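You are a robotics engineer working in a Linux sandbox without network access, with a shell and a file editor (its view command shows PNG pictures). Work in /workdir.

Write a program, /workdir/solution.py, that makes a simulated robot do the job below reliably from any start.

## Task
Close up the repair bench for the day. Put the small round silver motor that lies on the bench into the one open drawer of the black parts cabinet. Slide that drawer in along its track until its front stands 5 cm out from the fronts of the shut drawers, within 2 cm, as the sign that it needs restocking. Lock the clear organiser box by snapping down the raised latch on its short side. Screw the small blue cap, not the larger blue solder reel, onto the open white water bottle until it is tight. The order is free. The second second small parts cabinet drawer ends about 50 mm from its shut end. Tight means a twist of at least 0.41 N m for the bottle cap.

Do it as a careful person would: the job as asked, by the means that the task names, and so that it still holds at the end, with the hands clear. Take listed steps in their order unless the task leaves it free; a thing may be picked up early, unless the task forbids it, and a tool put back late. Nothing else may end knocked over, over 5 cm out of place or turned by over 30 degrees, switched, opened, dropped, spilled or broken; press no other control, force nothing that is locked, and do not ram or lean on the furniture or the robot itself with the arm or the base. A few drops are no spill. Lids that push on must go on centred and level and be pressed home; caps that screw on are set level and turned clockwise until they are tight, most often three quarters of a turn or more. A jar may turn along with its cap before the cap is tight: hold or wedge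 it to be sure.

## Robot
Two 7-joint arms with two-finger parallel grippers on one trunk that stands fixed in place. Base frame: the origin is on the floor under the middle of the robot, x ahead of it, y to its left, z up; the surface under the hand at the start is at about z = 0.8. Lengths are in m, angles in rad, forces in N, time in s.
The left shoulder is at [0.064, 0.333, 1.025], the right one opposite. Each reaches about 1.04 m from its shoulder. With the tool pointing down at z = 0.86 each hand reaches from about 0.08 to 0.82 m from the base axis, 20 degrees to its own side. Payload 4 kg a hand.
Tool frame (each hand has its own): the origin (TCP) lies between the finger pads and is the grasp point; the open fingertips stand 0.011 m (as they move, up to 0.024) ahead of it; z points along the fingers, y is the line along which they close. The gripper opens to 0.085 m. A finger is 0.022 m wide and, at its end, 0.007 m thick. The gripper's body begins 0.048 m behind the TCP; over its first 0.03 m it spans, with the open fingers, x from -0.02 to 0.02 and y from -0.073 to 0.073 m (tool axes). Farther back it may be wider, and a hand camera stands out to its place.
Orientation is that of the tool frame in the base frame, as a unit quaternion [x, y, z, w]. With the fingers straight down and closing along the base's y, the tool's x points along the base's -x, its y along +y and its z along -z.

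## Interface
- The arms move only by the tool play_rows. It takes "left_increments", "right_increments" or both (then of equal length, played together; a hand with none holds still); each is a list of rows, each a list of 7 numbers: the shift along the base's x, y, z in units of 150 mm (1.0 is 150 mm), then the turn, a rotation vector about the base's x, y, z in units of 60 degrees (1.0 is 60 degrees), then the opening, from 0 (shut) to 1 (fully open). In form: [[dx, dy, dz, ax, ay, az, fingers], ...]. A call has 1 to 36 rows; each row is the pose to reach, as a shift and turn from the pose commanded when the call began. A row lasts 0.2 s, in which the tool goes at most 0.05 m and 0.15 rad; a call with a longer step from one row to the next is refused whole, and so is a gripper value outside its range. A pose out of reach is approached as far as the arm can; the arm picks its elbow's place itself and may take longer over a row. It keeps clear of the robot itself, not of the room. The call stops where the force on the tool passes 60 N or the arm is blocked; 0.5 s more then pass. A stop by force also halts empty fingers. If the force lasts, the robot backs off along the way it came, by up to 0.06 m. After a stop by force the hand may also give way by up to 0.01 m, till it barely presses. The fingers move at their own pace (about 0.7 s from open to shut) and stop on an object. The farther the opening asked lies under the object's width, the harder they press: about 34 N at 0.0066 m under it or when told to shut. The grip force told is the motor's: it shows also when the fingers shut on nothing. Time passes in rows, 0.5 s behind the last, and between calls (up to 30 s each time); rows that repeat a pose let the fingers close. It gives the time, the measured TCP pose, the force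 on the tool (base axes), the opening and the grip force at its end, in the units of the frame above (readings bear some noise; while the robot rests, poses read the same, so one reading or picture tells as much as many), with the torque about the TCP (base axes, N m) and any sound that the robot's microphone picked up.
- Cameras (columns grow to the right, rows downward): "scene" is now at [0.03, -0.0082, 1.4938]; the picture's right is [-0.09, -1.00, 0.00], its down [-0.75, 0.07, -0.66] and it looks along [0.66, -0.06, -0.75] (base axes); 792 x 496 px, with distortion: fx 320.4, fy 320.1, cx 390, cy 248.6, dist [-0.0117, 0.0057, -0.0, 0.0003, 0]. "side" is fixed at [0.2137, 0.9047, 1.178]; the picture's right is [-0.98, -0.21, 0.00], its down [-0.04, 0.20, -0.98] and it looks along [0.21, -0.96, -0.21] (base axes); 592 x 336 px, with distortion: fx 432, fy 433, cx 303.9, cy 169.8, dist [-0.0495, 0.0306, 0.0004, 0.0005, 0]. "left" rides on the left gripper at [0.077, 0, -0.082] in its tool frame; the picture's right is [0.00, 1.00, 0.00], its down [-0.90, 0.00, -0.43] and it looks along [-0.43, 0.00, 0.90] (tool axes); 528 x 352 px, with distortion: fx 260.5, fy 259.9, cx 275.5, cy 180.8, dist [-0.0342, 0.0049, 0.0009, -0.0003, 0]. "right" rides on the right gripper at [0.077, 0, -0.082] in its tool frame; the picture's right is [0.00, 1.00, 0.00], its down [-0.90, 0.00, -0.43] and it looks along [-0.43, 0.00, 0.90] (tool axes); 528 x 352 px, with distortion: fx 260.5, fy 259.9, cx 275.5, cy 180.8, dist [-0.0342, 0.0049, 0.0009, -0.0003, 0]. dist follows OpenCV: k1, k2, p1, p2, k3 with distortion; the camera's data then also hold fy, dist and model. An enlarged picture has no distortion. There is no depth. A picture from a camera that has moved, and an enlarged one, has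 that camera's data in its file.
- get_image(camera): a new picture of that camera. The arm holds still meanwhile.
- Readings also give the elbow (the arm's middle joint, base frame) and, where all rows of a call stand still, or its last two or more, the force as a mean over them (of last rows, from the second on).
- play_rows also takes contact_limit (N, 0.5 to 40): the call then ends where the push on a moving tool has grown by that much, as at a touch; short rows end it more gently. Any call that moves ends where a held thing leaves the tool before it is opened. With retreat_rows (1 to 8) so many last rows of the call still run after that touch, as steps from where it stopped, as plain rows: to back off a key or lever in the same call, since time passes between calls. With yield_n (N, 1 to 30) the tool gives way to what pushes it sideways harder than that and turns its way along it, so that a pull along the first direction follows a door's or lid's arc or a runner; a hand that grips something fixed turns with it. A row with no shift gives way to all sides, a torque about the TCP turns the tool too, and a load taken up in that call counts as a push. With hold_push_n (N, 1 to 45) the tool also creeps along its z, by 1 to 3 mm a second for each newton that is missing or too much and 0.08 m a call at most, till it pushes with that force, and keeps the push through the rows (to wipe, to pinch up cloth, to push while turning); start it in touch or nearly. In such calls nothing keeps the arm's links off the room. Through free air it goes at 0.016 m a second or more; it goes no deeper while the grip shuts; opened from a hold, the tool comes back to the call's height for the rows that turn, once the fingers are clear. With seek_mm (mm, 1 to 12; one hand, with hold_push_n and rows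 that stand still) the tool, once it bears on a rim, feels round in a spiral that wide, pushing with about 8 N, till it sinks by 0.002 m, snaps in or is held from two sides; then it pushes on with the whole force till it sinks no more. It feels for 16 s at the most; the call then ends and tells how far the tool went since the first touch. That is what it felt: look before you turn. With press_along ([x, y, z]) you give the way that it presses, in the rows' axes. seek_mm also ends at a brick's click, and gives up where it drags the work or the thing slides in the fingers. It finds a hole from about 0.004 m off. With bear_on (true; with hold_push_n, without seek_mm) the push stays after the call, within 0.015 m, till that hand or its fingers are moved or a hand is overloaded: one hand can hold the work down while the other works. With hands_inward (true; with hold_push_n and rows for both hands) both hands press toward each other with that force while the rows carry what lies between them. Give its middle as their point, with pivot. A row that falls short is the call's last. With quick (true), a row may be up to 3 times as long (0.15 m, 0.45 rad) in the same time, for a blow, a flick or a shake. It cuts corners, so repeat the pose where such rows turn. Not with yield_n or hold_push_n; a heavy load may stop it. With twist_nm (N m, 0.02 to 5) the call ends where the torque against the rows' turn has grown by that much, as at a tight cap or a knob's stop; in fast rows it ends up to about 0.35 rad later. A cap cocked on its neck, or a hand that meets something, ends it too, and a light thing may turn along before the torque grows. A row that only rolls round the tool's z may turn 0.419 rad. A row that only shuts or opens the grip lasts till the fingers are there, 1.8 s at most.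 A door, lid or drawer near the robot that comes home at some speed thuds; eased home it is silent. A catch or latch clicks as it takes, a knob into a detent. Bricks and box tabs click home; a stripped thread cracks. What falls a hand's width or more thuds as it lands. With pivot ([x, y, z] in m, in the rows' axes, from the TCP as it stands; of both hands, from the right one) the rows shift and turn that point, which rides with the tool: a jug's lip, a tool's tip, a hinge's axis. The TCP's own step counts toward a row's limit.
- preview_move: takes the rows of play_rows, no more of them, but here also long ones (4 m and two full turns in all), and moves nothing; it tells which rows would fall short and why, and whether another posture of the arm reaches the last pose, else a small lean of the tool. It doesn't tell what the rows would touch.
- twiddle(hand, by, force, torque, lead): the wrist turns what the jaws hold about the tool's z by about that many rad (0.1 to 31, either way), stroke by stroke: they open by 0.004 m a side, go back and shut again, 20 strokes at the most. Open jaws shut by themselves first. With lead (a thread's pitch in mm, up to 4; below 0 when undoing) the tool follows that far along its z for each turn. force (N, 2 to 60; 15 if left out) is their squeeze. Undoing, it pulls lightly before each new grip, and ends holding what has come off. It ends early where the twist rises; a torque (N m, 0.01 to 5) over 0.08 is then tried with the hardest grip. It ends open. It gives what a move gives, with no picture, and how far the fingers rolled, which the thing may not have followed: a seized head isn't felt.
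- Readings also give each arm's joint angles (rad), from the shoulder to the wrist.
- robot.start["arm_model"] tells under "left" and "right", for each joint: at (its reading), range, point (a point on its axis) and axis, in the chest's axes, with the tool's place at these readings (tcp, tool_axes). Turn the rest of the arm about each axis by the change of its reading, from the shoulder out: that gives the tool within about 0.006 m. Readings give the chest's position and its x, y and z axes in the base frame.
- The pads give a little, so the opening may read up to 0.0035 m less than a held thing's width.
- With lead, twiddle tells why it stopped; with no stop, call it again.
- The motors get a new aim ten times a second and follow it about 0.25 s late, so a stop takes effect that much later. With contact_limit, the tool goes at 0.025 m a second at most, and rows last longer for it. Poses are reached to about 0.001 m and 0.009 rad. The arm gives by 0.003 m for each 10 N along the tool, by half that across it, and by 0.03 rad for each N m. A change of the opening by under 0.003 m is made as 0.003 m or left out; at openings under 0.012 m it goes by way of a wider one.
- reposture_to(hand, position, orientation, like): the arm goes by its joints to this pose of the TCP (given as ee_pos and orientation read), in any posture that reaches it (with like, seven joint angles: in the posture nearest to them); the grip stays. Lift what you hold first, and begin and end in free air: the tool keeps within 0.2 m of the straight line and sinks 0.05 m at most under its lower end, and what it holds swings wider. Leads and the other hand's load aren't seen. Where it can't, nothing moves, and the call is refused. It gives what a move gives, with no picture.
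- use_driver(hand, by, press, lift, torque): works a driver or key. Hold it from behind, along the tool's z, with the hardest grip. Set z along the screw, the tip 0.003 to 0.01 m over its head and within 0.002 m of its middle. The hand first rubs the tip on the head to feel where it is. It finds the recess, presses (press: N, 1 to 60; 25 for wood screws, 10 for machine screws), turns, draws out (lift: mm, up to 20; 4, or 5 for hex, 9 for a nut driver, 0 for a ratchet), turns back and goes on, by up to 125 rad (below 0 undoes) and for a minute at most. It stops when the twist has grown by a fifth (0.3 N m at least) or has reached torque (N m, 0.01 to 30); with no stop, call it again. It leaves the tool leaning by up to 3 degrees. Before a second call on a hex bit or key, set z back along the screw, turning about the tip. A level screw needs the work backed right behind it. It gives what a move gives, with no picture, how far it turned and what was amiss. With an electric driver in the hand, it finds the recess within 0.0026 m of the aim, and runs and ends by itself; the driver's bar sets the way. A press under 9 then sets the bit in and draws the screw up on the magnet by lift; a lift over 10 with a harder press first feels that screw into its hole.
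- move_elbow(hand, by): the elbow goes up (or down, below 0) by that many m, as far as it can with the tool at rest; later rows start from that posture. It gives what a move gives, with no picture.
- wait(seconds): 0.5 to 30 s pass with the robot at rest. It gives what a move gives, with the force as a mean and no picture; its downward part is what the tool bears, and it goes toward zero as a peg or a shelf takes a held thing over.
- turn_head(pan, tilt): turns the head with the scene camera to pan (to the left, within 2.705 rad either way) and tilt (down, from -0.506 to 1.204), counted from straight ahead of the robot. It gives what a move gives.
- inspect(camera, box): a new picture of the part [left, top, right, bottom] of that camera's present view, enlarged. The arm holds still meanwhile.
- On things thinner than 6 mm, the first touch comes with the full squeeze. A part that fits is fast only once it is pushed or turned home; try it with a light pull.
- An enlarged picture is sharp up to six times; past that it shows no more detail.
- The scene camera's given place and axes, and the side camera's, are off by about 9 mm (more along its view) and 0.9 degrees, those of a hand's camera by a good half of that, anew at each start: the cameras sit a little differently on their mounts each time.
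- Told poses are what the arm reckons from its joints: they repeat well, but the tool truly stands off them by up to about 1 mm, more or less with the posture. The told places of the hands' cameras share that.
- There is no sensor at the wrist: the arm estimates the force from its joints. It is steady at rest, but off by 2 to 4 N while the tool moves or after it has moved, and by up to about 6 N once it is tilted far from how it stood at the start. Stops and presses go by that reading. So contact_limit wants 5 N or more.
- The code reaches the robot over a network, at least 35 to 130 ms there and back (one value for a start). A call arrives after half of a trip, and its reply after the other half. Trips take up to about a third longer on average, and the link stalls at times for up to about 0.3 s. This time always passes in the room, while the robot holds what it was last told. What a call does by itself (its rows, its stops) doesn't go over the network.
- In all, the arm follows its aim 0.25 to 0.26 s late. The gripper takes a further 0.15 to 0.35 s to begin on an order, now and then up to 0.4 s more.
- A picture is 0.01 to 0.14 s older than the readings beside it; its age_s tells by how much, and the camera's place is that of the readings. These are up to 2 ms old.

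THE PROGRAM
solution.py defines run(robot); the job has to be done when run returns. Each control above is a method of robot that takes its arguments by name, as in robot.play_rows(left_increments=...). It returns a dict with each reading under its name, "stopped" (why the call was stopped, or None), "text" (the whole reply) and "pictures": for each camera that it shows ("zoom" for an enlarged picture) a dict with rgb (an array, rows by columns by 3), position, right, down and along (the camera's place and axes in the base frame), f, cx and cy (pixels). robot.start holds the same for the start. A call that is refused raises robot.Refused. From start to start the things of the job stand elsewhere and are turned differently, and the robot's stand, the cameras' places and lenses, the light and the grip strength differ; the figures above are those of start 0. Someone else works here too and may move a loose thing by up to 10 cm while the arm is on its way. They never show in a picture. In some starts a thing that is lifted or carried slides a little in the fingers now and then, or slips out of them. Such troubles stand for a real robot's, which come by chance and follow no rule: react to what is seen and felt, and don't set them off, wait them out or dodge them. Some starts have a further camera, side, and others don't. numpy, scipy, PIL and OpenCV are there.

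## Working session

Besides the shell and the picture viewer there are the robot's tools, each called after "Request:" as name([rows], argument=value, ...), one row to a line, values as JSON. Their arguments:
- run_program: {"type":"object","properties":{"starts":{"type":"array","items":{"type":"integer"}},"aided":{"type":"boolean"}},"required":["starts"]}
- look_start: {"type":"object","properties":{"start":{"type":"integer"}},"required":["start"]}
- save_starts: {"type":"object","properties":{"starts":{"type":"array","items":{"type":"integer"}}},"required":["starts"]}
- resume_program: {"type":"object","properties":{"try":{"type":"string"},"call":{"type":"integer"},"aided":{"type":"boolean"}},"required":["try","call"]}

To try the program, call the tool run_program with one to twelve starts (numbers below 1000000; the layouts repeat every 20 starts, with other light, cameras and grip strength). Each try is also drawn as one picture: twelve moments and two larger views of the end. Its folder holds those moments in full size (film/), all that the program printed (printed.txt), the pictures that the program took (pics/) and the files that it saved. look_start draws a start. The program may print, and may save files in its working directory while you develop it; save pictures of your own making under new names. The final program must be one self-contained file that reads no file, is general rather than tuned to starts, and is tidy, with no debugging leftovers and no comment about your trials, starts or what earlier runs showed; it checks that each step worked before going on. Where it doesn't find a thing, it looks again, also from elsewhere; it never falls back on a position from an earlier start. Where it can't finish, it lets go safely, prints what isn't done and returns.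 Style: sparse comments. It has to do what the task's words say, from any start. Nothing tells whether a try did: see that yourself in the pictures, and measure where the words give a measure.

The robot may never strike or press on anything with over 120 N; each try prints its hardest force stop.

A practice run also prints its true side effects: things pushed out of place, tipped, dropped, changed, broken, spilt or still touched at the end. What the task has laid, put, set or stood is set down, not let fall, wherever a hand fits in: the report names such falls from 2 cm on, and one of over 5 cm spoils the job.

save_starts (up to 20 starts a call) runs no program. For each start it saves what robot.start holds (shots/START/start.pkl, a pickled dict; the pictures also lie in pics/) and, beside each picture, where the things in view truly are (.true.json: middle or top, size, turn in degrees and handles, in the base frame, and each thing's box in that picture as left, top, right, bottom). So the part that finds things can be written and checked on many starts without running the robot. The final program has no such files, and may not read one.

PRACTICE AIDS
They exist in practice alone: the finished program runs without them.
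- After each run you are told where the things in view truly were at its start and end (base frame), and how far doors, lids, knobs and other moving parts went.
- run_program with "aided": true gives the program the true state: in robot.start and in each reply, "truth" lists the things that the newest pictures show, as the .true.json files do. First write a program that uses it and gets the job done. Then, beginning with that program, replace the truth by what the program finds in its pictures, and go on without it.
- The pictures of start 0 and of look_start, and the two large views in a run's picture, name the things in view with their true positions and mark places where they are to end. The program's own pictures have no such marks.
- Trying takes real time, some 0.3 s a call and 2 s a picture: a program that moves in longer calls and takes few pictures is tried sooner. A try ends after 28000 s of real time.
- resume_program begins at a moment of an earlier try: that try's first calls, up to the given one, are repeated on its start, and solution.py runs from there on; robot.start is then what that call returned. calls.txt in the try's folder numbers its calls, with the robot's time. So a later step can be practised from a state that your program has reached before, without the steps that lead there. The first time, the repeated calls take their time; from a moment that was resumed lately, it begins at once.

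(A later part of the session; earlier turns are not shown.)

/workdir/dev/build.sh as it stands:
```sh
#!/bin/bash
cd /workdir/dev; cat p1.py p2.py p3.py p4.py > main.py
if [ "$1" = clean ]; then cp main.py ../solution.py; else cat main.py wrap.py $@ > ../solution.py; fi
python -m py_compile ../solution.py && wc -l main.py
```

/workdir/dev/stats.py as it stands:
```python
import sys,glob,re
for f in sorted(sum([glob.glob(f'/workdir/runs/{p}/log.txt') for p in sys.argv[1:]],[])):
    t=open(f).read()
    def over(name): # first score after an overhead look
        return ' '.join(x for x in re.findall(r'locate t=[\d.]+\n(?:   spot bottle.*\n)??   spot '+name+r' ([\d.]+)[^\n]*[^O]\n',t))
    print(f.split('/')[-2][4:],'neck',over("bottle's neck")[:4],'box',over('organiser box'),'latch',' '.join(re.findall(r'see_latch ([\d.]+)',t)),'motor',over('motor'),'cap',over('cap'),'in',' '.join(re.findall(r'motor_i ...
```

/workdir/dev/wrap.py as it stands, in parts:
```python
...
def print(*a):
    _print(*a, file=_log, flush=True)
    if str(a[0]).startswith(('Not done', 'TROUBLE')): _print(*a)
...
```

Request:
run_program(starts=[536,569,533,551,573,531,500,538,202,583], aided=true)

```text
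start 536: the program ran to its end; ended at 586 s after 289 calls; force stops 0; side effects: none; picture: runs/043_start536/film.png
truly, at the start (base frame, m): rumble motor middle [0.373, -0.02, 0.81], turned 58.0 degrees; second second small parts cabinet drawer inside top [0.787, -0.282, 0.958], turned -90.0 degrees; second second small parts cabinet drawer middle [0.785, -0.282, 0.975], slid to 0.1248 (shut 0.0, open 0.125); organiser latch middle [0.597, 0.315, 0.845], turned to 80.0 degrees (shut 0.0, open 80.0); water bottle middle [0.428, 0.095, 0.914], turned -166.0 degrees; bottle cap middle [0.32, -0.04, 0.808], turned -90.0 degrees; spray bottle trigger middle [0.615, -0.438, 1.025], turned to -0.0 degrees (shut 0.0, open 20.0); circuit board middle [0.53, -0.09, 0.809], turned -90.0 degrees; circuit board middle [0.53, 0.04, 0.809], turned -82.0 degrees; rear cover middle [0.53, -0.23, 0.808], turned -101.0 degrees
truly, at the end (base frame, m): rumble motor middle [0.864, -0.284, 0.968], turned 10.0 degrees; second second small parts cabinet drawer middle [0.863, -0.282, 0.975], slid to 0.0468 (shut 0.0, open 0.125); organiser latch middle [0.597, 0.326, 0.833], turned to -0.0 degrees (shut 0.0, open 80.0); water bottle middle [0.426, 0.094, 0.914], turned -168.0 degrees; spray bottle trigger middle [0.615, -0.438, 1.025], turned to -0.0 degrees (shut 0.0, open 20.0); spray bottle middle [0.615, -0.475, 0.935], turned -90.0 degrees; flex film bag middle [0.559, 0.482, 0.841], its own corners [[0.534, 0.519, 0.842], [0.538, 0.442, 0.837], [0.577, 0.452, 0.842], [0.586, 0.516, 0.841]], 100% lying open; compartment divider middle [0.54, 0.507, 0.821], turned -90.0 degrees; direction pad middle [0.527, 0.552, 0.806], turned -90.0 degrees;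 flex film bag middle [0.566, 0.473, 0.84], its own corners [[0.531, 0.524, 0.841], [0.534, 0.427, 0.835], [0.598, 0.424, 0.841], [0.602, 0.517, 0.837]], 100% lying open; repair ticket middle [0.5, -0.48, 0.8], turned -90.0 degrees; direction pad middle [0.544, 0.526, 0.806], turned -65.0 degrees; organiser lid middle [0.587, 0.447, 0.849], turned to -0.0 degrees (shut 0.0, open 185.0); tested stamp middle [0.5, -0.385, 0.838], turned 0.0 degrees; battery cover middle [0.584, 0.499, 0.805], turned -91.0 degrees; compartment divider middle [0.54, 0.391, 0.821], turned -90.0 degrees
truly, parts that move: second second small parts cabinet drawer slides from 0 (shut) to 125 (open) mm: 124.8 at the start, 46.8 to 124.8 on the way, 46.8 at the end; organiser latch turns from 0 (shut) to 80 (open) degrees: 80 at the start, -0 to 80 on the way, -0 at the end; spray bottle trigger turns from 0 (shut) to 20 (open) degrees: -0 at the start, -0 to -0 on the way, -0 at the end; organiser lid turns from 0 (shut) to 185 (open) degrees: -0 at the start, -0 to -0 on the way, -0 at the end; top second small parts cabinet drawer slides from 0 (shut) to 125 (open) mm: 0 at the start, 0 to 0 on the way, 0 at the end; top left small parts cabinet drawer slides from 0 (shut) to 125 (open) mm: 0 at the start, 0 to 0 on the way, 0 at the end; top third small parts cabinet drawer slides from 0 (shut) to 125 (open) mm: 0 at the start, 0 to 0 on the way, 0 at the end; second third small parts cabinet drawer slides from 0 (shut) to 125 (open) mm: 0 at the start, 0 to 0 on the way, 0 at the end

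start 569: the program ran to its end; ended at 695 s after 315 calls; force stops 0; side effects: none; picture: runs/043_start569/film.png
truly, at the start (base frame, m): rumble motor middle [0.239, -0.392, 0.81], turned 90.0 degrees; second second small parts cabinet drawer inside top [0.737, -0.282, 0.958], turned -90.0 degrees; second second small parts cabinet drawer middle [0.735, -0.282, 0.975], slid to 0.1248 (shut 0.0, open 0.125); organiser latch middle [0.547, 0.315, 0.845], turned to 80.0 degrees (shut 0.0, open 80.0); water bottle middle [0.378, 0.007, 0.914], turned 110.0 degrees; spray bottle trigger middle [0.565, -0.438, 1.025], turned to -0.0 degrees (shut 0.0, open 20.0); bottle cap middle [0.27, -0.04, 0.808], turned -90.0 degrees; circuit board middle [0.48, 0.04, 0.809], turned -82.0 degrees; rear cover middle [0.48, -0.23, 0.808], turned -101.0 degrees; circuit board middle [0.48, -0.09, 0.809], turned -90.0 degrees
truly, at the end (base frame, m): rumble motor middle [0.797, -0.282, 0.968], turned 0.0 degrees; second second small parts cabinet drawer middle [0.809, -0.282, 0.975], slid to 0.0511 (shut 0.0, open 0.125); organiser latch middle [0.547, 0.326, 0.833], turned to -0.0 degrees (shut 0.0, open 80.0); water bottle middle [0.378, 0.007, 0.914], turned 110.0 degrees; spray bottle trigger middle [0.565, -0.438, 1.025], turned to -0.0 degrees (shut 0.0, open 20.0); spray bottle middle [0.565, -0.475, 0.935], turned -90.0 degrees; flex film bag middle [0.509, 0.482, 0.841], its own corners [[0.484, 0.519, 0.842], [0.488, 0.442, 0.837], [0.527, 0.452, 0.842], [0.536, 0.516, 0.841]], 100% lying open; flex film bag middle [0.516, 0.473, 0.84], its own corners [[0.481, 0.524, 0.841], [0.484, 0.427, 0.835], [0.548, 0.424, 0.841], [0.552, 0.517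, 0.837]], 100% lying open; direction pad middle [0.477, 0.552, 0.806], turned -90.0 degrees; direction pad middle [0.494, 0.526, 0.806], turned -65.0 degrees; repair ticket middle [0.45, -0.48, 0.8], turned -90.0 degrees; organiser lid middle [0.537, 0.447, 0.849], turned to -0.0 degrees (shut 0.0, open 185.0); tested stamp middle [0.45, -0.385, 0.838], turned 0.0 degrees; compartment divider middle [0.49, 0.391, 0.821], turned -90.0 degrees; glossy ribbed trigger middle [0.53, 0.407, 0.834], turned -90.0 degrees; parts organiser middle [0.537, 0.453, 0.821], turned -90.0 degrees
truly, parts that move: second second small parts cabinet drawer slides from 0 (shut) to 125 (open) mm: 124.8 at the start, 51.1 to 124.8 on the way, 51.1 at the end; organiser latch turns from 0 (shut) to 80 (open) degrees: 80 at the start, -0 to 80 on the way, -0 at the end; spray bottle trigger turns from 0 (shut) to 20 (open) degrees: -0 at the start, -0 to -0 on the way, -0 at the end; organiser lid turns from 0 (shut) to 185 (open) degrees: -0 at the start, -0 to -0 on the way, -0 at the end; top second small parts cabinet drawer slides from 0 (shut) to 125 (open) mm: 0 at the start, 0 to 0 on the way, 0 at the end; top left small parts cabinet drawer slides from 0 (shut) to 125 (open) mm: 0 at the start, 0 to 0 on the way, 0 at the end; top third small parts cabinet drawer slides from 0 (shut) to 125 (open) mm: 0 at the start, 0 to 0 on the way, 0 at the end; second third small parts cabinet drawer slides from 0 (shut) to 125 (open) mm: 0 at the start, 0 to 0 on the way, 0 at the end
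TROUBLE the right hand does not hold what it should ['store_motor:952', 'pick_motor:926', 'take:614', 'check_load:626']

start 533: the program ran to its end; ended at 575 s after 278 calls; force stops 0; side effects: none; picture: runs/043_start533/film.png
truly, at the start (base frame, m): rumble motor middle [0.273, -0.317, 0.81], turned 180.0 degrees; second second small parts cabinet drawer middle [0.835, -0.232, 0.975], slid to 0.1248 (shut 0.0, open 0.125); organiser latch middle [0.647, 0.365, 0.845], turned to 80.0 degrees (shut 0.0, open 80.0); water bottle middle [0.413, 0.264, 0.914], turned -166.0 degrees; bottle cap middle [0.37, 0.01, 0.808], turned -90.0 degrees
truly, at the end (base frame, m): rumble motor middle [0.924, -0.232, 0.972], turned 95.0 degrees; second second small parts cabinet drawer inside top [0.911, -0.232, 0.958], turned -90.0 degrees; second second small parts cabinet drawer middle [0.909, -0.232, 0.975], slid to 0.0506 (shut 0.0, open 0.125); organiser latch middle [0.647, 0.376, 0.833], turned to -0.0 degrees (shut 0.0, open 80.0); water bottle middle [0.413, 0.264, 0.914], turned -166.0 degrees; bottle cap middle [0.413, 0.264, 1.024], turned 134.0 degrees; spray bottle trigger middle [0.665, -0.388, 1.025], turned to -0.0 degrees (shut 0.0, open 20.0); flex film bag middle [0.609, 0.532, 0.841], its own corners [[0.584, 0.569, 0.842], [0.588, 0.492, 0.837], [0.627, 0.502, 0.842], [0.636, 0.566, 0.841]], 100% lying open; compartment divider middle [0.59, 0.557, 0.821], turned -90.0 degrees; flex film bag middle [0.616, 0.523, 0.84], its own corners [[0.581, 0.574, 0.841], [0.584, 0.477, 0.835], [0.648, 0.474, 0.841], [0.652, 0.567, 0.837]], 100% lying open; direction pad middle [0.577, 0.602, 0.806], turned -90.0 degrees; direction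 pad middle [0.594, 0.576, 0.806], turned -65.0 degrees; organiser lid middle [0.637, 0.497, 0.849], turned to -0.0 degrees (shut 0.0, open 185.0); compartment divider middle [0.59, 0.441, 0.821], turned -90.0 degrees; repair ticket middle [0.55, -0.43, 0.8], turned -90.0 degrees; spray bottle middle [0.665, -0.425, 0.935], turned -90.0 degrees
truly, parts that move: second second small parts cabinet drawer slides from 0 (shut) to 125 (open) mm: 124.8 at the start, 50.6 to 124.8 on the way, 50.6 at the end; organiser latch turns from 0 (shut) to 80 (open) degrees: 80 at the start, -0 to 80 on the way, -0 at the end; spray bottle trigger turns from 0 (shut) to 20 (open) degrees: -0 at the start, -0 to -0 on the way, -0 at the end; organiser lid turns from 0 (shut) to 185 (open) degrees: -0 at the start, -0 to -0 on the way, -0 at the end; top second small parts cabinet drawer slides from 0 (shut) to 125 (open) mm: 0 at the start, 0 to 0 on the way, 0 at the end; top left small parts cabinet drawer slides from 0 (shut) to 125 (open) mm: 0 at the start, 0 to 0 on the way, 0 at the end; top third small parts cabinet drawer slides from 0 (shut) to 125 (open) mm: 0 at the start, 0 to 0 on the way, 0 at the end; second third small parts cabinet drawer slides from 0 (shut) to 125 (open) mm: 0 at the start, 0 to 0 on the way, 0 at the end

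start 551: the program ran to its end; ended at 591 s after 283 calls; force stops 0; side effects: none; picture: runs/043_start551/film.png
truly, at the start (base frame, m): rumble motor middle [0.471, -0.286, 0.81], turned -62.0 degrees; second second small parts cabinet drawer inside top [0.837, -0.332, 0.958], turned -90.0 degrees; second second small parts cabinet drawer middle [0.835, -0.332, 0.975], slid to 0.1248 (shut 0.0, open 0.125); organiser latch middle [0.647, 0.265, 0.845], turned to 80.0 degrees (shut 0.0, open 80.0); water bottle middle [0.384, 0.163, 0.914], turned -161.0 degrees; bottle cap middle [0.37, -0.09, 0.808], turned -90.0 degrees
truly, at the end (base frame, m): rumble motor middle [0.905, -0.343, 0.968], turned 2.0 degrees; second second small parts cabinet drawer middle [0.908, -0.332, 0.975], slid to 0.0518 (shut 0.0, open 0.125); organiser latch middle [0.647, 0.276, 0.833], turned to -0.0 degrees (shut 0.0, open 80.0); water bottle middle [0.388, 0.163, 0.914], turned -170.0 degrees; spray bottle trigger middle [0.665, -0.488, 1.025], turned to -0.0 degrees (shut 0.0, open 20.0); tested stamp middle [0.55, -0.435, 0.838], turned 0.0 degrees; repair ticket middle [0.55, -0.53, 0.8], turned -90.0 degrees; spray bottle middle [0.665, -0.525, 0.935], turned -90.0 degrees; direction pad middle [0.577, 0.502, 0.806], turned -90.0 degrees; compartment divider middle [0.59, 0.457, 0.821], turned -90.0 degrees; flex film bag middle [0.609, 0.432, 0.841], its own corners [[0.584, 0.469, 0.842], [0.588, 0.392, 0.837], [0.627, 0.402, 0.842], [0.636, 0.466, 0.841]], 100% lying open; direction pad middle [0.594, 0.476, 0.806], turned -65.0 degrees; flex film bag middle [0.616, 0.423, 0.84], its own corners [[0.581, 0.474, 0.841], [0.584, 0.377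, 0.835], [0.648, 0.374, 0.841], [0.652, 0.467, 0.837]], 100% lying open; bottle cap middle [0.388, 0.163, 1.023], turned 99.0 degrees; organiser lid middle [0.637, 0.397, 0.849], turned to -0.0 degrees (shut 0.0, open 185.0)
truly, parts that move: second second small parts cabinet drawer slides from 0 (shut) to 125 (open) mm: 124.8 at the start, 51.8 to 124.8 on the way, 51.8 at the end; organiser latch turns from 0 (shut) to 80 (open) degrees: 80 at the start, -0 to 80 on the way, -0 at the end; spray bottle trigger turns from 0 (shut) to 20 (open) degrees: -0 at the start, -0 to -0 on the way, -0 at the end; organiser lid turns from 0 (shut) to 185 (open) degrees: -0 at the start, -0 to -0 on the way, -0 at the end; top left small parts cabinet drawer slides from 0 (shut) to 125 (open) mm: 0 at the start, 0 to 0 on the way, 0 at the end; top second small parts cabinet drawer slides from 0 (shut) to 125 (open) mm: 0 at the start, 0 to 0 on the way, 0 at the end; top third small parts cabinet drawer slides from 0 (shut) to 125 (open) mm: 0 at the start, 0 to 0 on the way, 0 at the end; second left small parts cabinet drawer slides from 0 (shut) to 125 (open) mm: 0 at the start, 0 to 0 on the way, 0 at the end

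start 573: the program ran to its end; ended at 564 s after 275 calls; force stops 0; side effects: none; picture: runs/043_start573/film.png
truly, at the start (base frame, m): rumble motor middle [0.273, -0.317, 0.81], turned 180.0 degrees; second second small parts cabinet drawer inside top [0.837, -0.232, 0.958], turned -90.0 degrees; second second small parts cabinet drawer middle [0.835, -0.232, 0.975], slid to 0.1248 (shut 0.0, open 0.125); organiser latch middle [0.647, 0.365, 0.845], turned to 80.0 degrees (shut 0.0, open 80.0); water bottle middle [0.413, 0.264, 0.914], turned -166.0 degrees; bottle cap middle [0.37, 0.01, 0.808], turned -90.0 degrees
truly, at the end (base frame, m): rumble motor middle [0.926, -0.232, 0.972], turned 72.0 degrees; second second small parts cabinet drawer middle [0.91, -0.232, 0.975], slid to 0.0499 (shut 0.0, open 0.125); organiser latch middle [0.647, 0.376, 0.833], turned to -0.0 degrees (shut 0.0, open 80.0); water bottle middle [0.412, 0.265, 0.914], turned -167.0 degrees; bottle cap middle [0.412, 0.265, 1.024], turned 132.0 degrees; spray bottle trigger middle [0.665, -0.388, 1.025], turned to -0.0 degrees (shut 0.0, open 20.0); flex film bag middle [0.609, 0.532, 0.841], its own corners [[0.584, 0.569, 0.842], [0.588, 0.492, 0.837], [0.627, 0.502, 0.842], [0.636, 0.566, 0.841]], 100% lying open; compartment divider middle [0.59, 0.557, 0.821], turned -90.0 degrees; flex film bag middle [0.616, 0.523, 0.84], its own corners [[0.581, 0.574, 0.841], [0.584, 0.477, 0.835], [0.648, 0.474, 0.841], [0.652, 0.567, 0.837]], 100% lying open; direction pad middle [0.577, 0.602, 0.806], turned -90.0 degrees; direction pad middle [0.594, 0.576, 0.806], turned -65.0 degrees; organiser lid middle [0.637, 0.497, 0.849], turned to -0.0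 degrees (shut 0.0, open 185.0); compartment divider middle [0.59, 0.441, 0.821], turned -90.0 degrees; repair ticket middle [0.55, -0.43, 0.8], turned -90.0 degrees; spray bottle middle [0.665, -0.425, 0.935], turned -90.0 degrees; boot-shaped trigger middle [0.63, 0.483, 0.824], turned -90.0 degrees
truly, parts that move: second second small parts cabinet drawer slides from 0 (shut) to 125 (open) mm: 124.8 at the start, 49.9 to 124.8 on the way, 49.9 at the end; organiser latch turns from 0 (shut) to 80 (open) degrees: 80 at the start, -0 to 80 on the way, -0 at the end; organiser lid turns from 0 (shut) to 185 (open) degrees: -0 at the start, -0 to -0 on the way, -0 at the end; spray bottle trigger turns from 0 (shut) to 20 (open) degrees: -0 at the start, -0 to -0 on the way, -0 at the end; top second small parts cabinet drawer slides from 0 (shut) to 125 (open) mm: 0 at the start, 0 to 0 on the way, 0 at the end; top left small parts cabinet drawer slides from 0 (shut) to 125 (open) mm: 0 at the start, 0 to 0 on the way, 0 at the end; top third small parts cabinet drawer slides from 0 (shut) to 125 (open) mm: 0 at the start, 0 to 0 on the way, 0 at the end; second third small parts cabinet drawer slides from 0 (shut) to 125 (open) mm: 0 at the start, 0 to 0 on the way, 0 at the end

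start 531: the program ran to its end; ended at 634 s after 284 calls; force stops 0; side effects: none; picture: runs/043_start531/film.png
truly, at the start (base frame, m): rumble motor middle [0.471, -0.286, 0.81], turned -62.0 degrees; second second small parts cabinet drawer inside top [0.837, -0.331, 0.958], turned -90.0 degrees; second second small parts cabinet drawer middle [0.835, -0.331, 0.975], slid to 0.1248 (shut 0.0, open 0.125); organiser latch middle [0.647, 0.265, 0.845], turned to 80.0 degrees (shut 0.0, open 80.0); water bottle middle [0.384, 0.163, 0.914], turned -161.0 degrees; bottle cap middle [0.37, -0.09, 0.808], turned -90.0 degrees
truly, at the end (base frame, m): rumble motor middle [0.905, -0.336, 0.968], turned -3.0 degrees; second second small parts cabinet drawer middle [0.909, -0.331, 0.975], slid to 0.051 (shut 0.0, open 0.125); organiser latch middle [0.647, 0.277, 0.833], turned to -0.0 degrees (shut 0.0, open 80.0); water bottle middle [0.384, 0.164, 0.914], turned -159.0 degrees; spray bottle trigger middle [0.665, -0.488, 1.025], turned to -0.0 degrees (shut 0.0, open 20.0); tested stamp middle [0.55, -0.435, 0.838], turned 0.0 degrees; repair ticket middle [0.55, -0.53, 0.8], turned -90.0 degrees; spray bottle middle [0.665, -0.525, 0.935], turned -90.0 degrees; direction pad middle [0.577, 0.502, 0.806], turned -90.0 degrees; compartment divider middle [0.589, 0.457, 0.821], turned -90.0 degrees; flex film bag middle [0.609, 0.432, 0.841], its own corners [[0.584, 0.47, 0.842], [0.588, 0.392, 0.837], [0.627, 0.402, 0.842], [0.636, 0.466, 0.841]], 100% lying open; direction pad middle [0.594, 0.476, 0.806], turned -65.0 degrees; flex film bag middle [0.616, 0.423, 0.84], its own corners [[0.581, 0.474, 0.841], [0.584, 0.377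, 0.835], [0.648, 0.374, 0.841], [0.652, 0.467, 0.837]], 100% lying open; bottle cap middle [0.384, 0.164, 1.023], turned 111.0 degrees; organiser lid middle [0.637, 0.397, 0.849], turned to -0.0 degrees (shut 0.0, open 185.0)
truly, parts that move: second second small parts cabinet drawer slides from 0 (shut) to 125 (open) mm: 124.8 at the start, 51 to 124.8 on the way, 51 at the end; organiser latch turns from 0 (shut) to 80 (open) degrees: 80 at the start, -0 to 80 on the way, -0 at the end; spray bottle trigger turns from 0 (shut) to 20 (open) degrees: -0 at the start, -0 to -0 on the way, -0 at the end; organiser lid turns from 0 (shut) to 185 (open) degrees: -0 at the start, -0 to -0 on the way, -0 at the end; top left small parts cabinet drawer slides from 0 (shut) to 125 (open) mm: 0 at the start, 0 to 0 on the way, 0 at the end; top second small parts cabinet drawer slides from 0 (shut) to 125 (open) mm: 0 at the start, 0 to 0 on the way, 0 at the end; top third small parts cabinet drawer slides from 0 (shut) to 125 (open) mm: 0 at the start, 0 to 0 on the way, 0 at the end; second left small parts cabinet drawer slides from 0 (shut) to 125 (open) mm: 0 at the start, 0 to 0 on the way, 0 at the end

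start 500: the program ran to its end; ended at 687 s after 309 calls; force stops 0; side effects: none; picture: runs/043_start500/film.png
truly, at the start (base frame, m): rumble motor middle [0.375, 0.052, 0.81], turned -94.0 degrees; second second small parts cabinet drawer middle [0.785, -0.282, 0.975], slid to 0.1248 (shut 0.0, open 0.125); organiser latch middle [0.597, 0.315, 0.845], turned to 80.0 degrees (shut 0.0, open 80.0); water bottle middle [0.442, 0.17, 0.914], turned -103.0 degrees; bottle cap middle [0.32, -0.04, 0.808], turned -90.0 degrees; circuit board middle [0.53, -0.09, 0.809], turned -90.0 degrees; spray bottle trigger middle [0.615, -0.438, 1.025], turned to -0.0 degrees (shut 0.0, open 20.0); rear cover middle [0.53, -0.23, 0.808], turned -101.0 degrees
truly, at the end (base frame, m): rumble motor middle [0.853, -0.293, 0.968], turned 2.0 degrees; second second small parts cabinet drawer middle [0.858, -0.282, 0.975], slid to 0.0518 (shut 0.0, open 0.125); organiser latch middle [0.597, 0.326, 0.833], turned to -0.0 degrees (shut 0.0, open 80.0); water bottle middle [0.443, 0.171, 0.914], turned -104.0 degrees; spray bottle trigger middle [0.615, -0.438, 1.025], turned to -0.0 degrees (shut 0.0, open 20.0); spray bottle middle [0.615, -0.475, 0.935], turned -90.0 degrees; flex film bag middle [0.559, 0.482, 0.841], its own corners [[0.534, 0.519, 0.842], [0.538, 0.442, 0.837], [0.577, 0.452, 0.842], [0.586, 0.516, 0.841]], 100% lying open; direction pad middle [0.527, 0.552, 0.806], turned -90.0 degrees; flex film bag middle [0.566, 0.473, 0.84], its own corners [[0.531, 0.524, 0.841], [0.534, 0.427, 0.835], [0.598, 0.424, 0.841], [0.602, 0.517, 0.837]], 100% lying open; repair ticket middle [0.5, -0.48, 0.8], turned -90.0 degrees; direction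 pad middle [0.544, 0.526, 0.806], turned -65.0 degrees; organiser lid middle [0.587, 0.447, 0.849], turned to -0.0 degrees (shut 0.0, open 185.0); tested stamp middle [0.5, -0.385, 0.838], turned 0.0 degrees; compartment divider middle [0.54, 0.391, 0.821], turned -90.0 degrees; boot-shaped trigger middle [0.58, 0.433, 0.824], turned -90.0 degrees; glossy ribbed trigger middle [0.58, 0.407, 0.834], turned -90.0 degrees
truly, parts that move: second second small parts cabinet drawer slides from 0 (shut) to 125 (open) mm: 124.8 at the start, 51.8 to 124.8 on the way, 51.8 at the end; organiser latch turns from 0 (shut) to 80 (open) degrees: 80 at the start, -0 to 80 on the way, -0 at the end; spray bottle trigger turns from 0 (shut) to 20 (open) degrees: -0 at the start, -0 to -0 on the way, -0 at the end; organiser lid turns from 0 (shut) to 185 (open) degrees: -0 at the start, -0 to -0 on the way, -0 at the end; top second small parts cabinet drawer slides from 0 (shut) to 125 (open) mm: 0 at the start, 0 to 0 on the way, 0 at the end; top left small parts cabinet drawer slides from 0 (shut) to 125 (open) mm: 0 at the start, 0 to 0 on the way, 0 at the end; top third small parts cabinet drawer slides from 0 (shut) to 125 (open) mm: 0 at the start, 0 to 0 on the way, 0 at the end; second third small parts cabinet drawer slides from 0 (shut) to 125 (open) mm: 0 at the start, 0 to 0 on the way, 0 at the end
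TROUBLE the right hand does not hold what it should ['store_motor:952', 'pick_motor:926', 'take:614', 'check_load:626']

start 538: the program ran to its end; ended at 574 s after 277 calls; force stops 0; side effects: none; picture: runs/043_start538/film.png
truly, at the start (base frame, m): rumble motor middle [0.249, -0.229, 0.81], turned 165.0 degrees; second second small parts cabinet drawer inside top [0.787, -0.282, 0.958], turned -90.0 degrees; second second small parts cabinet drawer middle [0.785, -0.282, 0.975], slid to 0.1248 (shut 0.0, open 0.125); organiser latch middle [0.597, 0.315, 0.845], turned to 80.0 degrees (shut 0.0, open 80.0); water bottle middle [0.249, 0.24, 0.914], turned 69.0 degrees; bottle cap middle [0.32, -0.04, 0.808], turned -90.0 degrees; spray bottle trigger middle [0.615, -0.438, 1.025], turned to -0.0 degrees (shut 0.0, open 20.0)
truly, at the end (base frame, m): rumble motor middle [0.866, -0.281, 0.968], turned 1.0 degrees; second second small parts cabinet drawer middle [0.859, -0.282, 0.975], slid to 0.0504 (shut 0.0, open 0.125); organiser latch middle [0.597, 0.326, 0.833], turned to -0.0 degrees (shut 0.0, open 80.0); water bottle middle [0.248, 0.239, 0.914], turned 67.0 degrees; spray bottle trigger middle [0.615, -0.438, 1.025], turned to -0.0 degrees (shut 0.0, open 20.0); spray bottle middle [0.615, -0.475, 0.935], turned -90.0 degrees; flex film bag middle [0.559, 0.482, 0.841], its own corners [[0.534, 0.519, 0.842], [0.538, 0.442, 0.837], [0.577, 0.452, 0.842], [0.586, 0.516, 0.841]], 100% lying open; compartment divider middle [0.54, 0.507, 0.821], turned -90.0 degrees; direction pad middle [0.527, 0.552, 0.806], turned -90.0 degrees; bottle cap middle [0.248, 0.239, 1.024], turned 124.0 degrees; flex film bag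 middle [0.566, 0.473, 0.84], its own corners [[0.531, 0.524, 0.841], [0.534, 0.427, 0.835], [0.598, 0.424, 0.841], [0.602, 0.517, 0.837]], 100% lying open; repair ticket middle [0.5, -0.48, 0.8], turned -90.0 degrees; direction pad middle [0.544, 0.526, 0.806], turned -65.0 degrees; organiser lid middle [0.587, 0.447, 0.849], turned to -0.0 degrees (shut 0.0, open 185.0); tested stamp middle [0.5, -0.385, 0.838], turned 0.0 degrees; compartment divider middle [0.54, 0.391, 0.821], turned -90.0 degrees
truly, parts that move: second second small parts cabinet drawer slides from 0 (shut) to 125 (open) mm: 124.8 at the start, 50.4 to 124.8 on the way, 50.4 at the end; organiser latch turns from 0 (shut) to 80 (open) degrees: 80 at the start, -0 to 80 on the way, -0 at the end; spray bottle trigger turns from 0 (shut) to 20 (open) degrees: -0 at the start, -0 to -0 on the way, -0 at the end; organiser lid turns from 0 (shut) to 185 (open) degrees: -0 at the start, -0 to -0 on the way, -0 at the end; top second small parts cabinet drawer slides from 0 (shut) to 125 (open) mm: 0 at the start, 0 to 0 on the way, 0 at the end; top left small parts cabinet drawer slides from 0 (shut) to 125 (open) mm: 0 at the start, 0 to 0 on the way, 0 at the end; top third small parts cabinet drawer slides from 0 (shut) to 125 (open) mm: 0 at the start, 0 to 0 on the way, 0 at the end; second left small parts cabinet drawer slides from 0 (shut) to 125 (open) mm: 0 at the start, 0 to 0 on the way, 0 at the end

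start 202: the program ran to its end; ended at 587 s after 285 calls; force stops 0; side effects: none; picture: runs/043_start202/film.png
truly, at the start (base frame, m): rumble motor middle [0.465, -0.201, 0.81], turned 159.0 degrees; second second small parts cabinet drawer inside top [0.837, -0.232, 0.958], turned -90.0 degrees; second second small parts cabinet drawer middle [0.835, -0.232, 0.975], slid to 0.1248 (shut 0.0, open 0.125); organiser latch middle [0.647, 0.365, 0.845], turned to 80.0 degrees (shut 0.0, open 80.0); water bottle middle [0.413, 0.336, 0.914], turned 168.0 degrees; bottle cap middle [0.37, 0.01, 0.808], turned -90.0 degrees; spray bottle trigger middle [0.665, -0.388, 1.025], turned to -0.0 degrees (shut 0.0, open 20.0)
truly, at the end (base frame, m): rumble motor middle [0.905, -0.242, 0.968], turned 2.0 degrees; second second small parts cabinet drawer middle [0.907, -0.232, 0.975], slid to 0.0524 (shut 0.0, open 0.125); organiser latch middle [0.647, 0.376, 0.833], turned to -0.0 degrees (shut 0.0, open 80.0); water bottle middle [0.413, 0.336, 0.914], turned 167.0 degrees; bottle cap middle [0.413, 0.336, 1.024], turned 143.0 degrees; spray bottle trigger middle [0.665, -0.388, 1.025], turned to -0.0 degrees (shut 0.0, open 20.0); flex film bag middle [0.609, 0.532, 0.841], its own corners [[0.584, 0.569, 0.842], [0.588, 0.492, 0.837], [0.627, 0.502, 0.842], [0.636, 0.566, 0.841]], 100% lying open; compartment divider middle [0.59, 0.557, 0.821], turned -90.0 degrees; flex film bag middle [0.616, 0.523, 0.84], its own corners [[0.581, 0.574, 0.841], [0.584, 0.477, 0.835], [0.648, 0.474, 0.841], [0.652, 0.567, 0.837]], 100% lying open; direction pad middle [0.577, 0.602, 0.806], turned -90.0 degrees; direction pad middle [0.594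, 0.576, 0.806], turned -65.0 degrees; organiser lid middle [0.637, 0.497, 0.849], turned to -0.0 degrees (shut 0.0, open 185.0); compartment divider middle [0.59, 0.441, 0.821], turned -90.0 degrees; repair ticket middle [0.55, -0.43, 0.8], turned -90.0 degrees; spray bottle middle [0.665, -0.425, 0.935], turned -90.0 degrees; boot-shaped trigger middle [0.63, 0.483, 0.824], turned -90.0 degrees
truly, parts that move: second second small parts cabinet drawer slides from 0 (shut) to 125 (open) mm: 124.8 at the start, 52.4 to 124.8 on the way, 52.4 at the end; organiser latch turns from 0 (shut) to 80 (open) degrees: 80 at the start, -0 to 80 on the way, -0 at the end; spray bottle trigger turns from 0 (shut) to 20 (open) degrees: -0 at the start, -0 to -0 on the way, -0 at the end; organiser lid turns from 0 (shut) to 185 (open) degrees: -0 at the start, -0 to -0 on the way, -0 at the end; top second small parts cabinet drawer slides from 0 (shut) to 125 (open) mm: 0 at the start, 0 to 0 on the way, 0 at the end; top left small parts cabinet drawer slides from 0 (shut) to 125 (open) mm: 0 at the start, 0 to 0 on the way, 0 at the end; top third small parts cabinet drawer slides from 0 (shut) to 125 (open) mm: 0 at the start, 0 to 0 on the way, 0 at the end; second third small parts cabinet drawer slides from 0 (shut) to 125 (open) mm: 0 at the start, 0 to 0 on the way, 0 at the end

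start 583: the program ran to its end; ended at 586 s after 279 calls; force stops 0; side effects: none; picture: runs/043_start583/film.png
truly, at the start (base frame, m): rumble motor middle [0.327, 0.058, 0.81], turned 28.0 degrees; second second small parts cabinet drawer inside top [0.837, -0.282, 0.958], turned -90.0 degrees; second second small parts cabinet drawer middle [0.835, -0.282, 0.975], slid to 0.1248 (shut 0.0, open 0.125); organiser latch middle [0.647, 0.315, 0.845], turned to 80.0 degrees (shut 0.0, open 80.0); water bottle middle [0.568, 0.185, 0.914], turned 89.0 degrees; bottle cap middle [0.37, -0.04, 0.808], turned -90.0 degrees
truly, at the end (base frame, m): rumble motor middle [0.896, -0.281, 0.968], turned -4.0 degrees; second second small parts cabinet drawer middle [0.906, -0.282, 0.975], slid to 0.0535 (shut 0.0, open 0.125); organiser latch middle [0.647, 0.326, 0.833], turned to -0.0 degrees (shut 0.0, open 80.0); water bottle middle [0.568, 0.185, 0.914], turned 88.0 degrees; spray bottle trigger middle [0.665, -0.438, 1.025], turned to -0.0 degrees (shut 0.0, open 20.0); direction pad middle [0.577, 0.552, 0.806], turned -90.0 degrees; flex film bag middle [0.609, 0.482, 0.841], its own corners [[0.584, 0.519, 0.842], [0.588, 0.442, 0.837], [0.627, 0.452, 0.842], [0.636, 0.516, 0.841]], 100% lying open; repair ticket middle [0.55, -0.48, 0.8], turned -90.0 degrees; spray bottle middle [0.665, -0.475, 0.935], turned -90.0 degrees; flex film bag middle [0.616, 0.473, 0.84], its own corners [[0.581, 0.524, 0.841], [0.584, 0.427, 0.835], [0.648, 0.424, 0.841], [0.652, 0.517, 0.837]], 100% lying open; direction pad middle [0.594, 0.526, 0.806], turned -65.0 degrees; tested stamp middle [0.55, -0.385, 0.838], turned 0.0 degrees; organiser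 lid middle [0.637, 0.447, 0.849], turned to -0.0 degrees (shut 0.0, open 185.0); compartment divider middle [0.59, 0.391, 0.821], turned -90.0 degrees; boot-shaped trigger middle [0.63, 0.433, 0.824], turned -90.0 degrees; glossy ribbed trigger middle [0.63, 0.407, 0.834], turned -90.0 degrees
truly, parts that move: second second small parts cabinet drawer slides from 0 (shut) to 125 (open) mm: 124.8 at the start, 53.5 to 124.8 on the way, 53.5 at the end; organiser latch turns from 0 (shut) to 80 (open) degrees: 80 at the start, -0 to 80 on the way, -0 at the end; spray bottle trigger turns from 0 (shut) to 20 (open) degrees: -0 at the start, -0 to -0 on the way, -0 at the end; organiser lid turns from 0 (shut) to 185 (open) degrees: -0 at the start, -0 to -0 on the way, -0 at the end; top left small parts cabinet drawer slides from 0 (shut) to 125 (open) mm: 0 at the start, 0 to 0 on the way, 0 at the end; top third small parts cabinet drawer slides from 0 (shut) to 125 (open) mm: 0 at the start, 0 to 0 on the way, 0 at the end; top second small parts cabinet drawer slides from 0 (shut) to 125 (open) mm: 0 at the start, 0 to 0 on the way, 0 at the end; second third small parts cabinet drawer slides from 0 (shut) to 125 (open) mm: 0 at the start, 0 to 0 on the way, 0 at the end
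```

```bash
cd /workdir/dev; python stats.py '043*'; grep -h -B6 -A8 TROUBLE ../runs/043_start569/log.txt | cut -c1-190; echo; grep -h -B6 -A8 TROUBLE ../runs/043_start500/log.txt | cut -c1-190; grep -E "see_drawer|see_cabinet" ../runs/043_start536/log.txt | cut -c1-170
```

```text
start202 neck 0.58 box 0.38 0.42 latch 0.25 0.88 0.87 0.25 0.52 0.25 0.59 motor 0.65 cap 1.00 in 0.00 0.72 tw 0.68 seek 1 T 0
start500 neck 0.29 box 0.32 0.34 latch 0.31 0.87 0.83 0.32 0.52 0.27 0.58 motor 0.71 0.70 cap 1.00 in 0.00 0.01 0.85 tw 0.54 seek 0 T 1
start531 neck 0.55 box 0.46 0.47 latch 0.31 0.90 0.90 0.32 0.53 0.26 0.60 motor 0.76 cap 1.00 in 0.00 0.59 tw 0.83 seek 1 T 0
start533 neck 0.55 box 0.36 0.37 latch 0.29 0.89 0.89 0.29 0.50 0.26 0.59 motor 0.53 cap 1.00 in 0.00 0.90 tw 0.55 seek 0 T 0
start536 neck 0.40 box 0.42 0.44 latch 0.25 0.88 0.87 0.25 0.51 0.25 0.57 motor 0.67 cap 1.00 in 0.00 0.77 tw 0.53 seek 0 T 0
start538 neck 0.31 box 0.45 0.46 latch 0.26 0.88 0.86 0.25 0.50 0.23 0.59 motor 0.53 cap 1.00 in 0.00 0.67 tw 0.78 seek 0 T 0
start551 neck 0.49 box 0.42 0.44 latch 0.26 0.87 0.89 0.26 0.46 0.23 0.57 motor 0.73 cap 1.00 in 0.00 0.57 tw 0.84 seek 0 T 0
start569 neck 0.36 box 0.40 0.41 latch 0.29 0.88 0.90 0.29 0.50 0.24 0.59 motor 0.77 0.80 cap 1.00 in 0.00 0.00 0.95 tw 0.57 seek 0 T 1
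start573 neck 0.38 box 0.43 0.45 latch 0.25 0.89 0.88 0.25 0.54 0.25 0.58 motor 0.58 cap 1.00 in 0.00 0.92 tw 0.74 seek 0 T 0
start583 neck 0.53 box 0.39 0.38 latch 0.26 0.89 0.86 0.27 0.51 0.25 0.59 motor 0.70 cap 1.00 in 0.00 0.73 tw 0.77 seek 0 T 0
   spot motor 0.77 [ 0.2381 -0.3969  0.8116] yaw 1.56
   roomiest [ 0.238  -0.4031  0.8311] z [ 0.0042  0.3894 -0.9211] x [0.0099 0.921  0.3894] gap 0.332
   t=310 play_ r {'contact_limit': 15} p=[ 0.2376 -0.4029  0.9007] w=0.0851 F=[-1.0, 0.7, 2.8] Tz=-0.2 q7=2.634  
   look right pick_motor t=309.5
   spot motor 0.82 [ 0.2396 -0.3969  0.8116] yaw 1.58
   t=318 play_ r {'contact_limit': 10} p=[ 0.2391 -0.403   0.8311] w=0.0361 F=[-0.4, 0.5, 0.2] Tz=0.04 q7=2.775  
TROUBLE the right hand does not hold what it should ['store_motor:952', 'pick_motor:926', 'take:614', 'check_load:626']
STEP store_motor t=334
   look right measure_drawer t=341.9
   see_drawer None
   look right measure_drawer t=346.1
   see_drawer None
   look right measure_drawer t=357.5
   see_drawer Drawer(label=array([ 0.6596, -0.2818,  1.0045]), inward=array([1.    , 0.0001, 0.    ]), out=np.float64(0.12485025204775253))
   look right motor_in_drawer t=365.6

   spot motor 0.71 [0.3746 0.0555 0.8094] yaw 4.68
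   roomiest [0.3746 0.0555 0.8265] z [ 0.  0. -1.] x [-0.0324 -0.9995  0.    ] gap 0.034
   t=310 play_ r {'contact_limit': 15} p=[0.3744 0.0555 0.8963] w=0.0853 F=[0.0, 0.0, -0.8] Tz=-0.02 q7=-2.473  
   look right pick_motor t=309.5
   spot motor 0.67 [0.3741 0.0565 0.8094] yaw 4.65
   t=318 play_ r {'contact_limit': 10} p=[0.3741 0.0561 0.8261] w=0.036 F=[-0.4, 0.6, -0.6] Tz=0.06 q7=-2.508  
TROUBLE the right hand does not hold what it should ['store_motor:952', 'pick_motor:926', 'take:614', 'check_load:626']
STEP store_motor t=334
   look right measure_drawer t=342.3
   see_drawer None
   look right measure_drawer t=346.6
   see_drawer None
   look right measure_drawer t=357.7
   see_drawer Drawer(label=array([ 0.7095, -0.2824,  1.0037]), inward=array([1.    , 0.0012, 0.    ]), out=np.float64(0.1249737921222119))
   look right motor_in_drawer t=365.9
   see_cabinet [ 0.8082 -0.3638  0.9505]
   see_drawer None
   see_drawer None
   see_drawer None
   see_drawer None
   see_drawer Drawer(label=array([ 0.7135, -0.2816,  0.9981]), inward=array([0.9996, 0.0268, 0.    ]), out=np.float64(0.12025014588821939))
   see_drawer None
   see_drawer None
   see_drawer Drawer(label=array([ 0.7127, -0.2826,  1.001 ]), inward=array([ 1.   , -0.002,  0.   ]), out=np.float64(0.12583128273236818))
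   see_drawer None
   see_drawer None
   see_drawer None
   see_drawer Drawer(label=array([ 0.7115, -0.2818,  1.0024]), inward=array([1.    , 0.0081, 0.    ]), out=np.float64(0.12787809372808934))
   see_drawer None
   see_drawer None
   see_drawer Drawer(label=array([ 0.7928, -0.2819,  0.9996]), inward=array([1.    , 0.0005, 0.    ]), out=np.float64(0.04771811068300408))
```

```bash
cd /workdir/dev; for k in 569 500; do grep -E "spot motor|TROUBLE|STEP|contact_limit': 10|thud|heard" ../runs/043_start$k/log.txt | cut -c1-170 | sed -n 1,22p; echo; grep -n -E " 3[01][0-9]\.[0-9] s| 32[0-9]\.[0-9] s" ../runs/043_start$k/calls.txt | tr '\n' ';'; echo; done; grep -l "pick_motor.*check_load" ../runs/0*/log.txt
```

```text
STEP get_ready t=0
STEP lock_box t=124
STEP store_motor t=204
   spot motor 0.29 [ 0.2269 -0.4081  0.8116] yaw 1.56
   spot motor 0.77 [ 0.2381 -0.3969  0.8116] yaw 1.56
   spot motor 0.82 [ 0.2396 -0.3969  0.8116] yaw 1.58
   t=318 play_ r {'contact_limit': 10} p=[ 0.2391 -0.403   0.8311] w=0.0361 F=[-0.4, 0.5, 0.2] Tz=0.04 q7=2.775  
TROUBLE the right hand does not hold what it should ['store_motor:952', 'pick_motor:926', 'take:614', 'check_load:626']
STEP store_motor t=334
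   spot motor 0.29 [ 0.2269 -0.4081  0.8116] yaw 1.56
   spot motor 0.80 [ 0.1991 -0.4424  0.8116] yaw 1.56
   spot motor 0.84 [ 0.2006 -0.4429  0.8116] yaw 1.58
   t=404 play_ r {'contact_limit': 10} p=[ 0.2008 -0.4489  0.8315] w=0.0365 F=[-0.6, 0.9, 0.8] Tz=0.02 q7=2.889  
STEP set_drawer t=441
STEP cap_bottle t=521
   t=580 play_ l {'contact_limit': 10} p=[ 0.27   -0.0386  0.8276] w=0.0502 F=[1.5, -0.6, 0.9] Tz=-0.04 q7=0.778  
   t=645 play_ r {'contact_limit': 10} p=[0.3776 0.0083 0.9694] w=0.0851 F=[-0.6, 2.8, 5.1] Tz=-0.27 q7=-0.11  
   t=653 play_ l {'contact_limit': 10} p=[0.3772 0.0072 1.0433] w=0.0498 F=[0.7, -0.4, 1.1] Tz=0.04 q7=-2.588  

124:124 309.5 s play_rows;125:125 309.6 s get_image;126:126 309.7 s inspect;127:127 315.1 s play_rows;128:128 316.1 s play_rows;129:129 318.0 s play_rows;130:130 319.8 s play_rows;131:131 320.8 s play_rows;132:132 323.2 s play_rows;133:133 325.2 s play_rows;
STEP get_ready t=0
STEP lock_box t=127
STEP store_motor t=208
   spot motor 0.66 [0.3725 0.0508 0.8094] yaw 4.48
   spot motor 0.71 [0.3746 0.0555 0.8094] yaw 4.68
   spot motor 0.67 [0.3741 0.0565 0.8094] yaw 4.65
   t=318 play_ r {'contact_limit': 10} p=[0.3741 0.0561 0.8261] w=0.036 F=[-0.4, 0.6, -0.6] Tz=0.06 q7=-2.508  
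TROUBLE the right hand does not hold what it should ['store_motor:952', 'pick_motor:926', 'take:614', 'check_load:626']
STEP store_motor t=334
   spot motor 0.66 [0.3725 0.0508 0.8094] yaw 4.48
   spot motor 0.70 [0.3746 0.0022 0.8094] yaw 4.68
   spot motor 0.67 [0.3736 0.0042 0.8094] yaw 4.65
   t=404 play_ r {'contact_limit': 10} p=[0.3733 0.0039 0.8263] w=0.0364 F=[-0.3, -0.5, 0.0] Tz=-0.01 q7=-2.436  
STEP set_drawer t=440
STEP cap_bottle t=521
   t=580 play_ l {'contact_limit': 10} p=[ 0.3195 -0.0412  0.8252] w=0.0493 F=[-1.0, -1.4, -0.9] Tz=-0.02 q7=-1.011  
   t=640 play_ r {'contact_limit': 10} p=[0.4422 0.1699 0.967 ] w=0.0847 F=[3.9, -0.9, -4.5] Tz=0.64 q7=-0.188  
   t=650 play_ l {'contact_limit': 10} p=[0.4441 0.1695 1.041 ] w=0.0496 F=[0.3, -3.0, 0.6] Tz=0.01 q7=-2.58  

124:124 309.5 s play_rows;125:125 309.5 s get_image;126:126 309.6 s inspect;127:127 315.0 s play_rows;128:128 316.0 s play_rows;129:129 318.0 s play_rows;130:130 319.6 s play_rows;131:131 320.6 s play_rows;132:132 323.1 s play_rows;133:133 325.3 s play_rows;
../runs/019_start48/log.txt
../runs/024_start68/log.txt
../runs/024_start72/log.txt
../runs/024_start76/log.txt
../runs/032_start103/log.txt
../runs/032_start95/log.txt
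../runs/035_start109/log.txt
../runs/035_start111/log.txt
../runs/035_start119/log.txt
../runs/043_start500/log.txt
../runs/043_start569/log.txt
```

```bash
cd /workdir/dev; cat > x_cam.py <<'E'

# ======== development: make the hand cameras as bad as the worst head cameras
_TARGETS = [(226, 222, 196), (190, 128, 99), (100, 122, 135)]
_run0 = run
def run(robot):
    target = np.array(_TARGETS[_WHICH], float)
    g = {c: target / np.median(robot.start["pictures"][c]["rgb"], axis=(0, 1)) for c in ("left", "right")}
    print("TROUBLE(sim)", target)
    def spoil(c, d):
        if c in g: d["rgb"] = np.minimum(d["rgb"] * g[c], 255).round().astype(np.uint8)
    for c in g: spoil(c, robot.start["pictures"][c])
    class R:
        start, Refused = robot.start, robot.Refused
        def __getattr__(s, n): return getattr(robot, n)
        def get_image(s, camera):
            r = robot.get_image(camera=camera); spoil(camera, r["pictures"][camera]); return r
        def inspect(s, camera, box):
            r = robot.inspect(camera=camera, box=box); spoil(camera, r["pictures"]["zoom"]); return r
    _run0(R())
E
echo "_WHICH = 0" > x_w.py; ./build.sh x_cam.py x_w.py
```

```text
1231 main.py
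```

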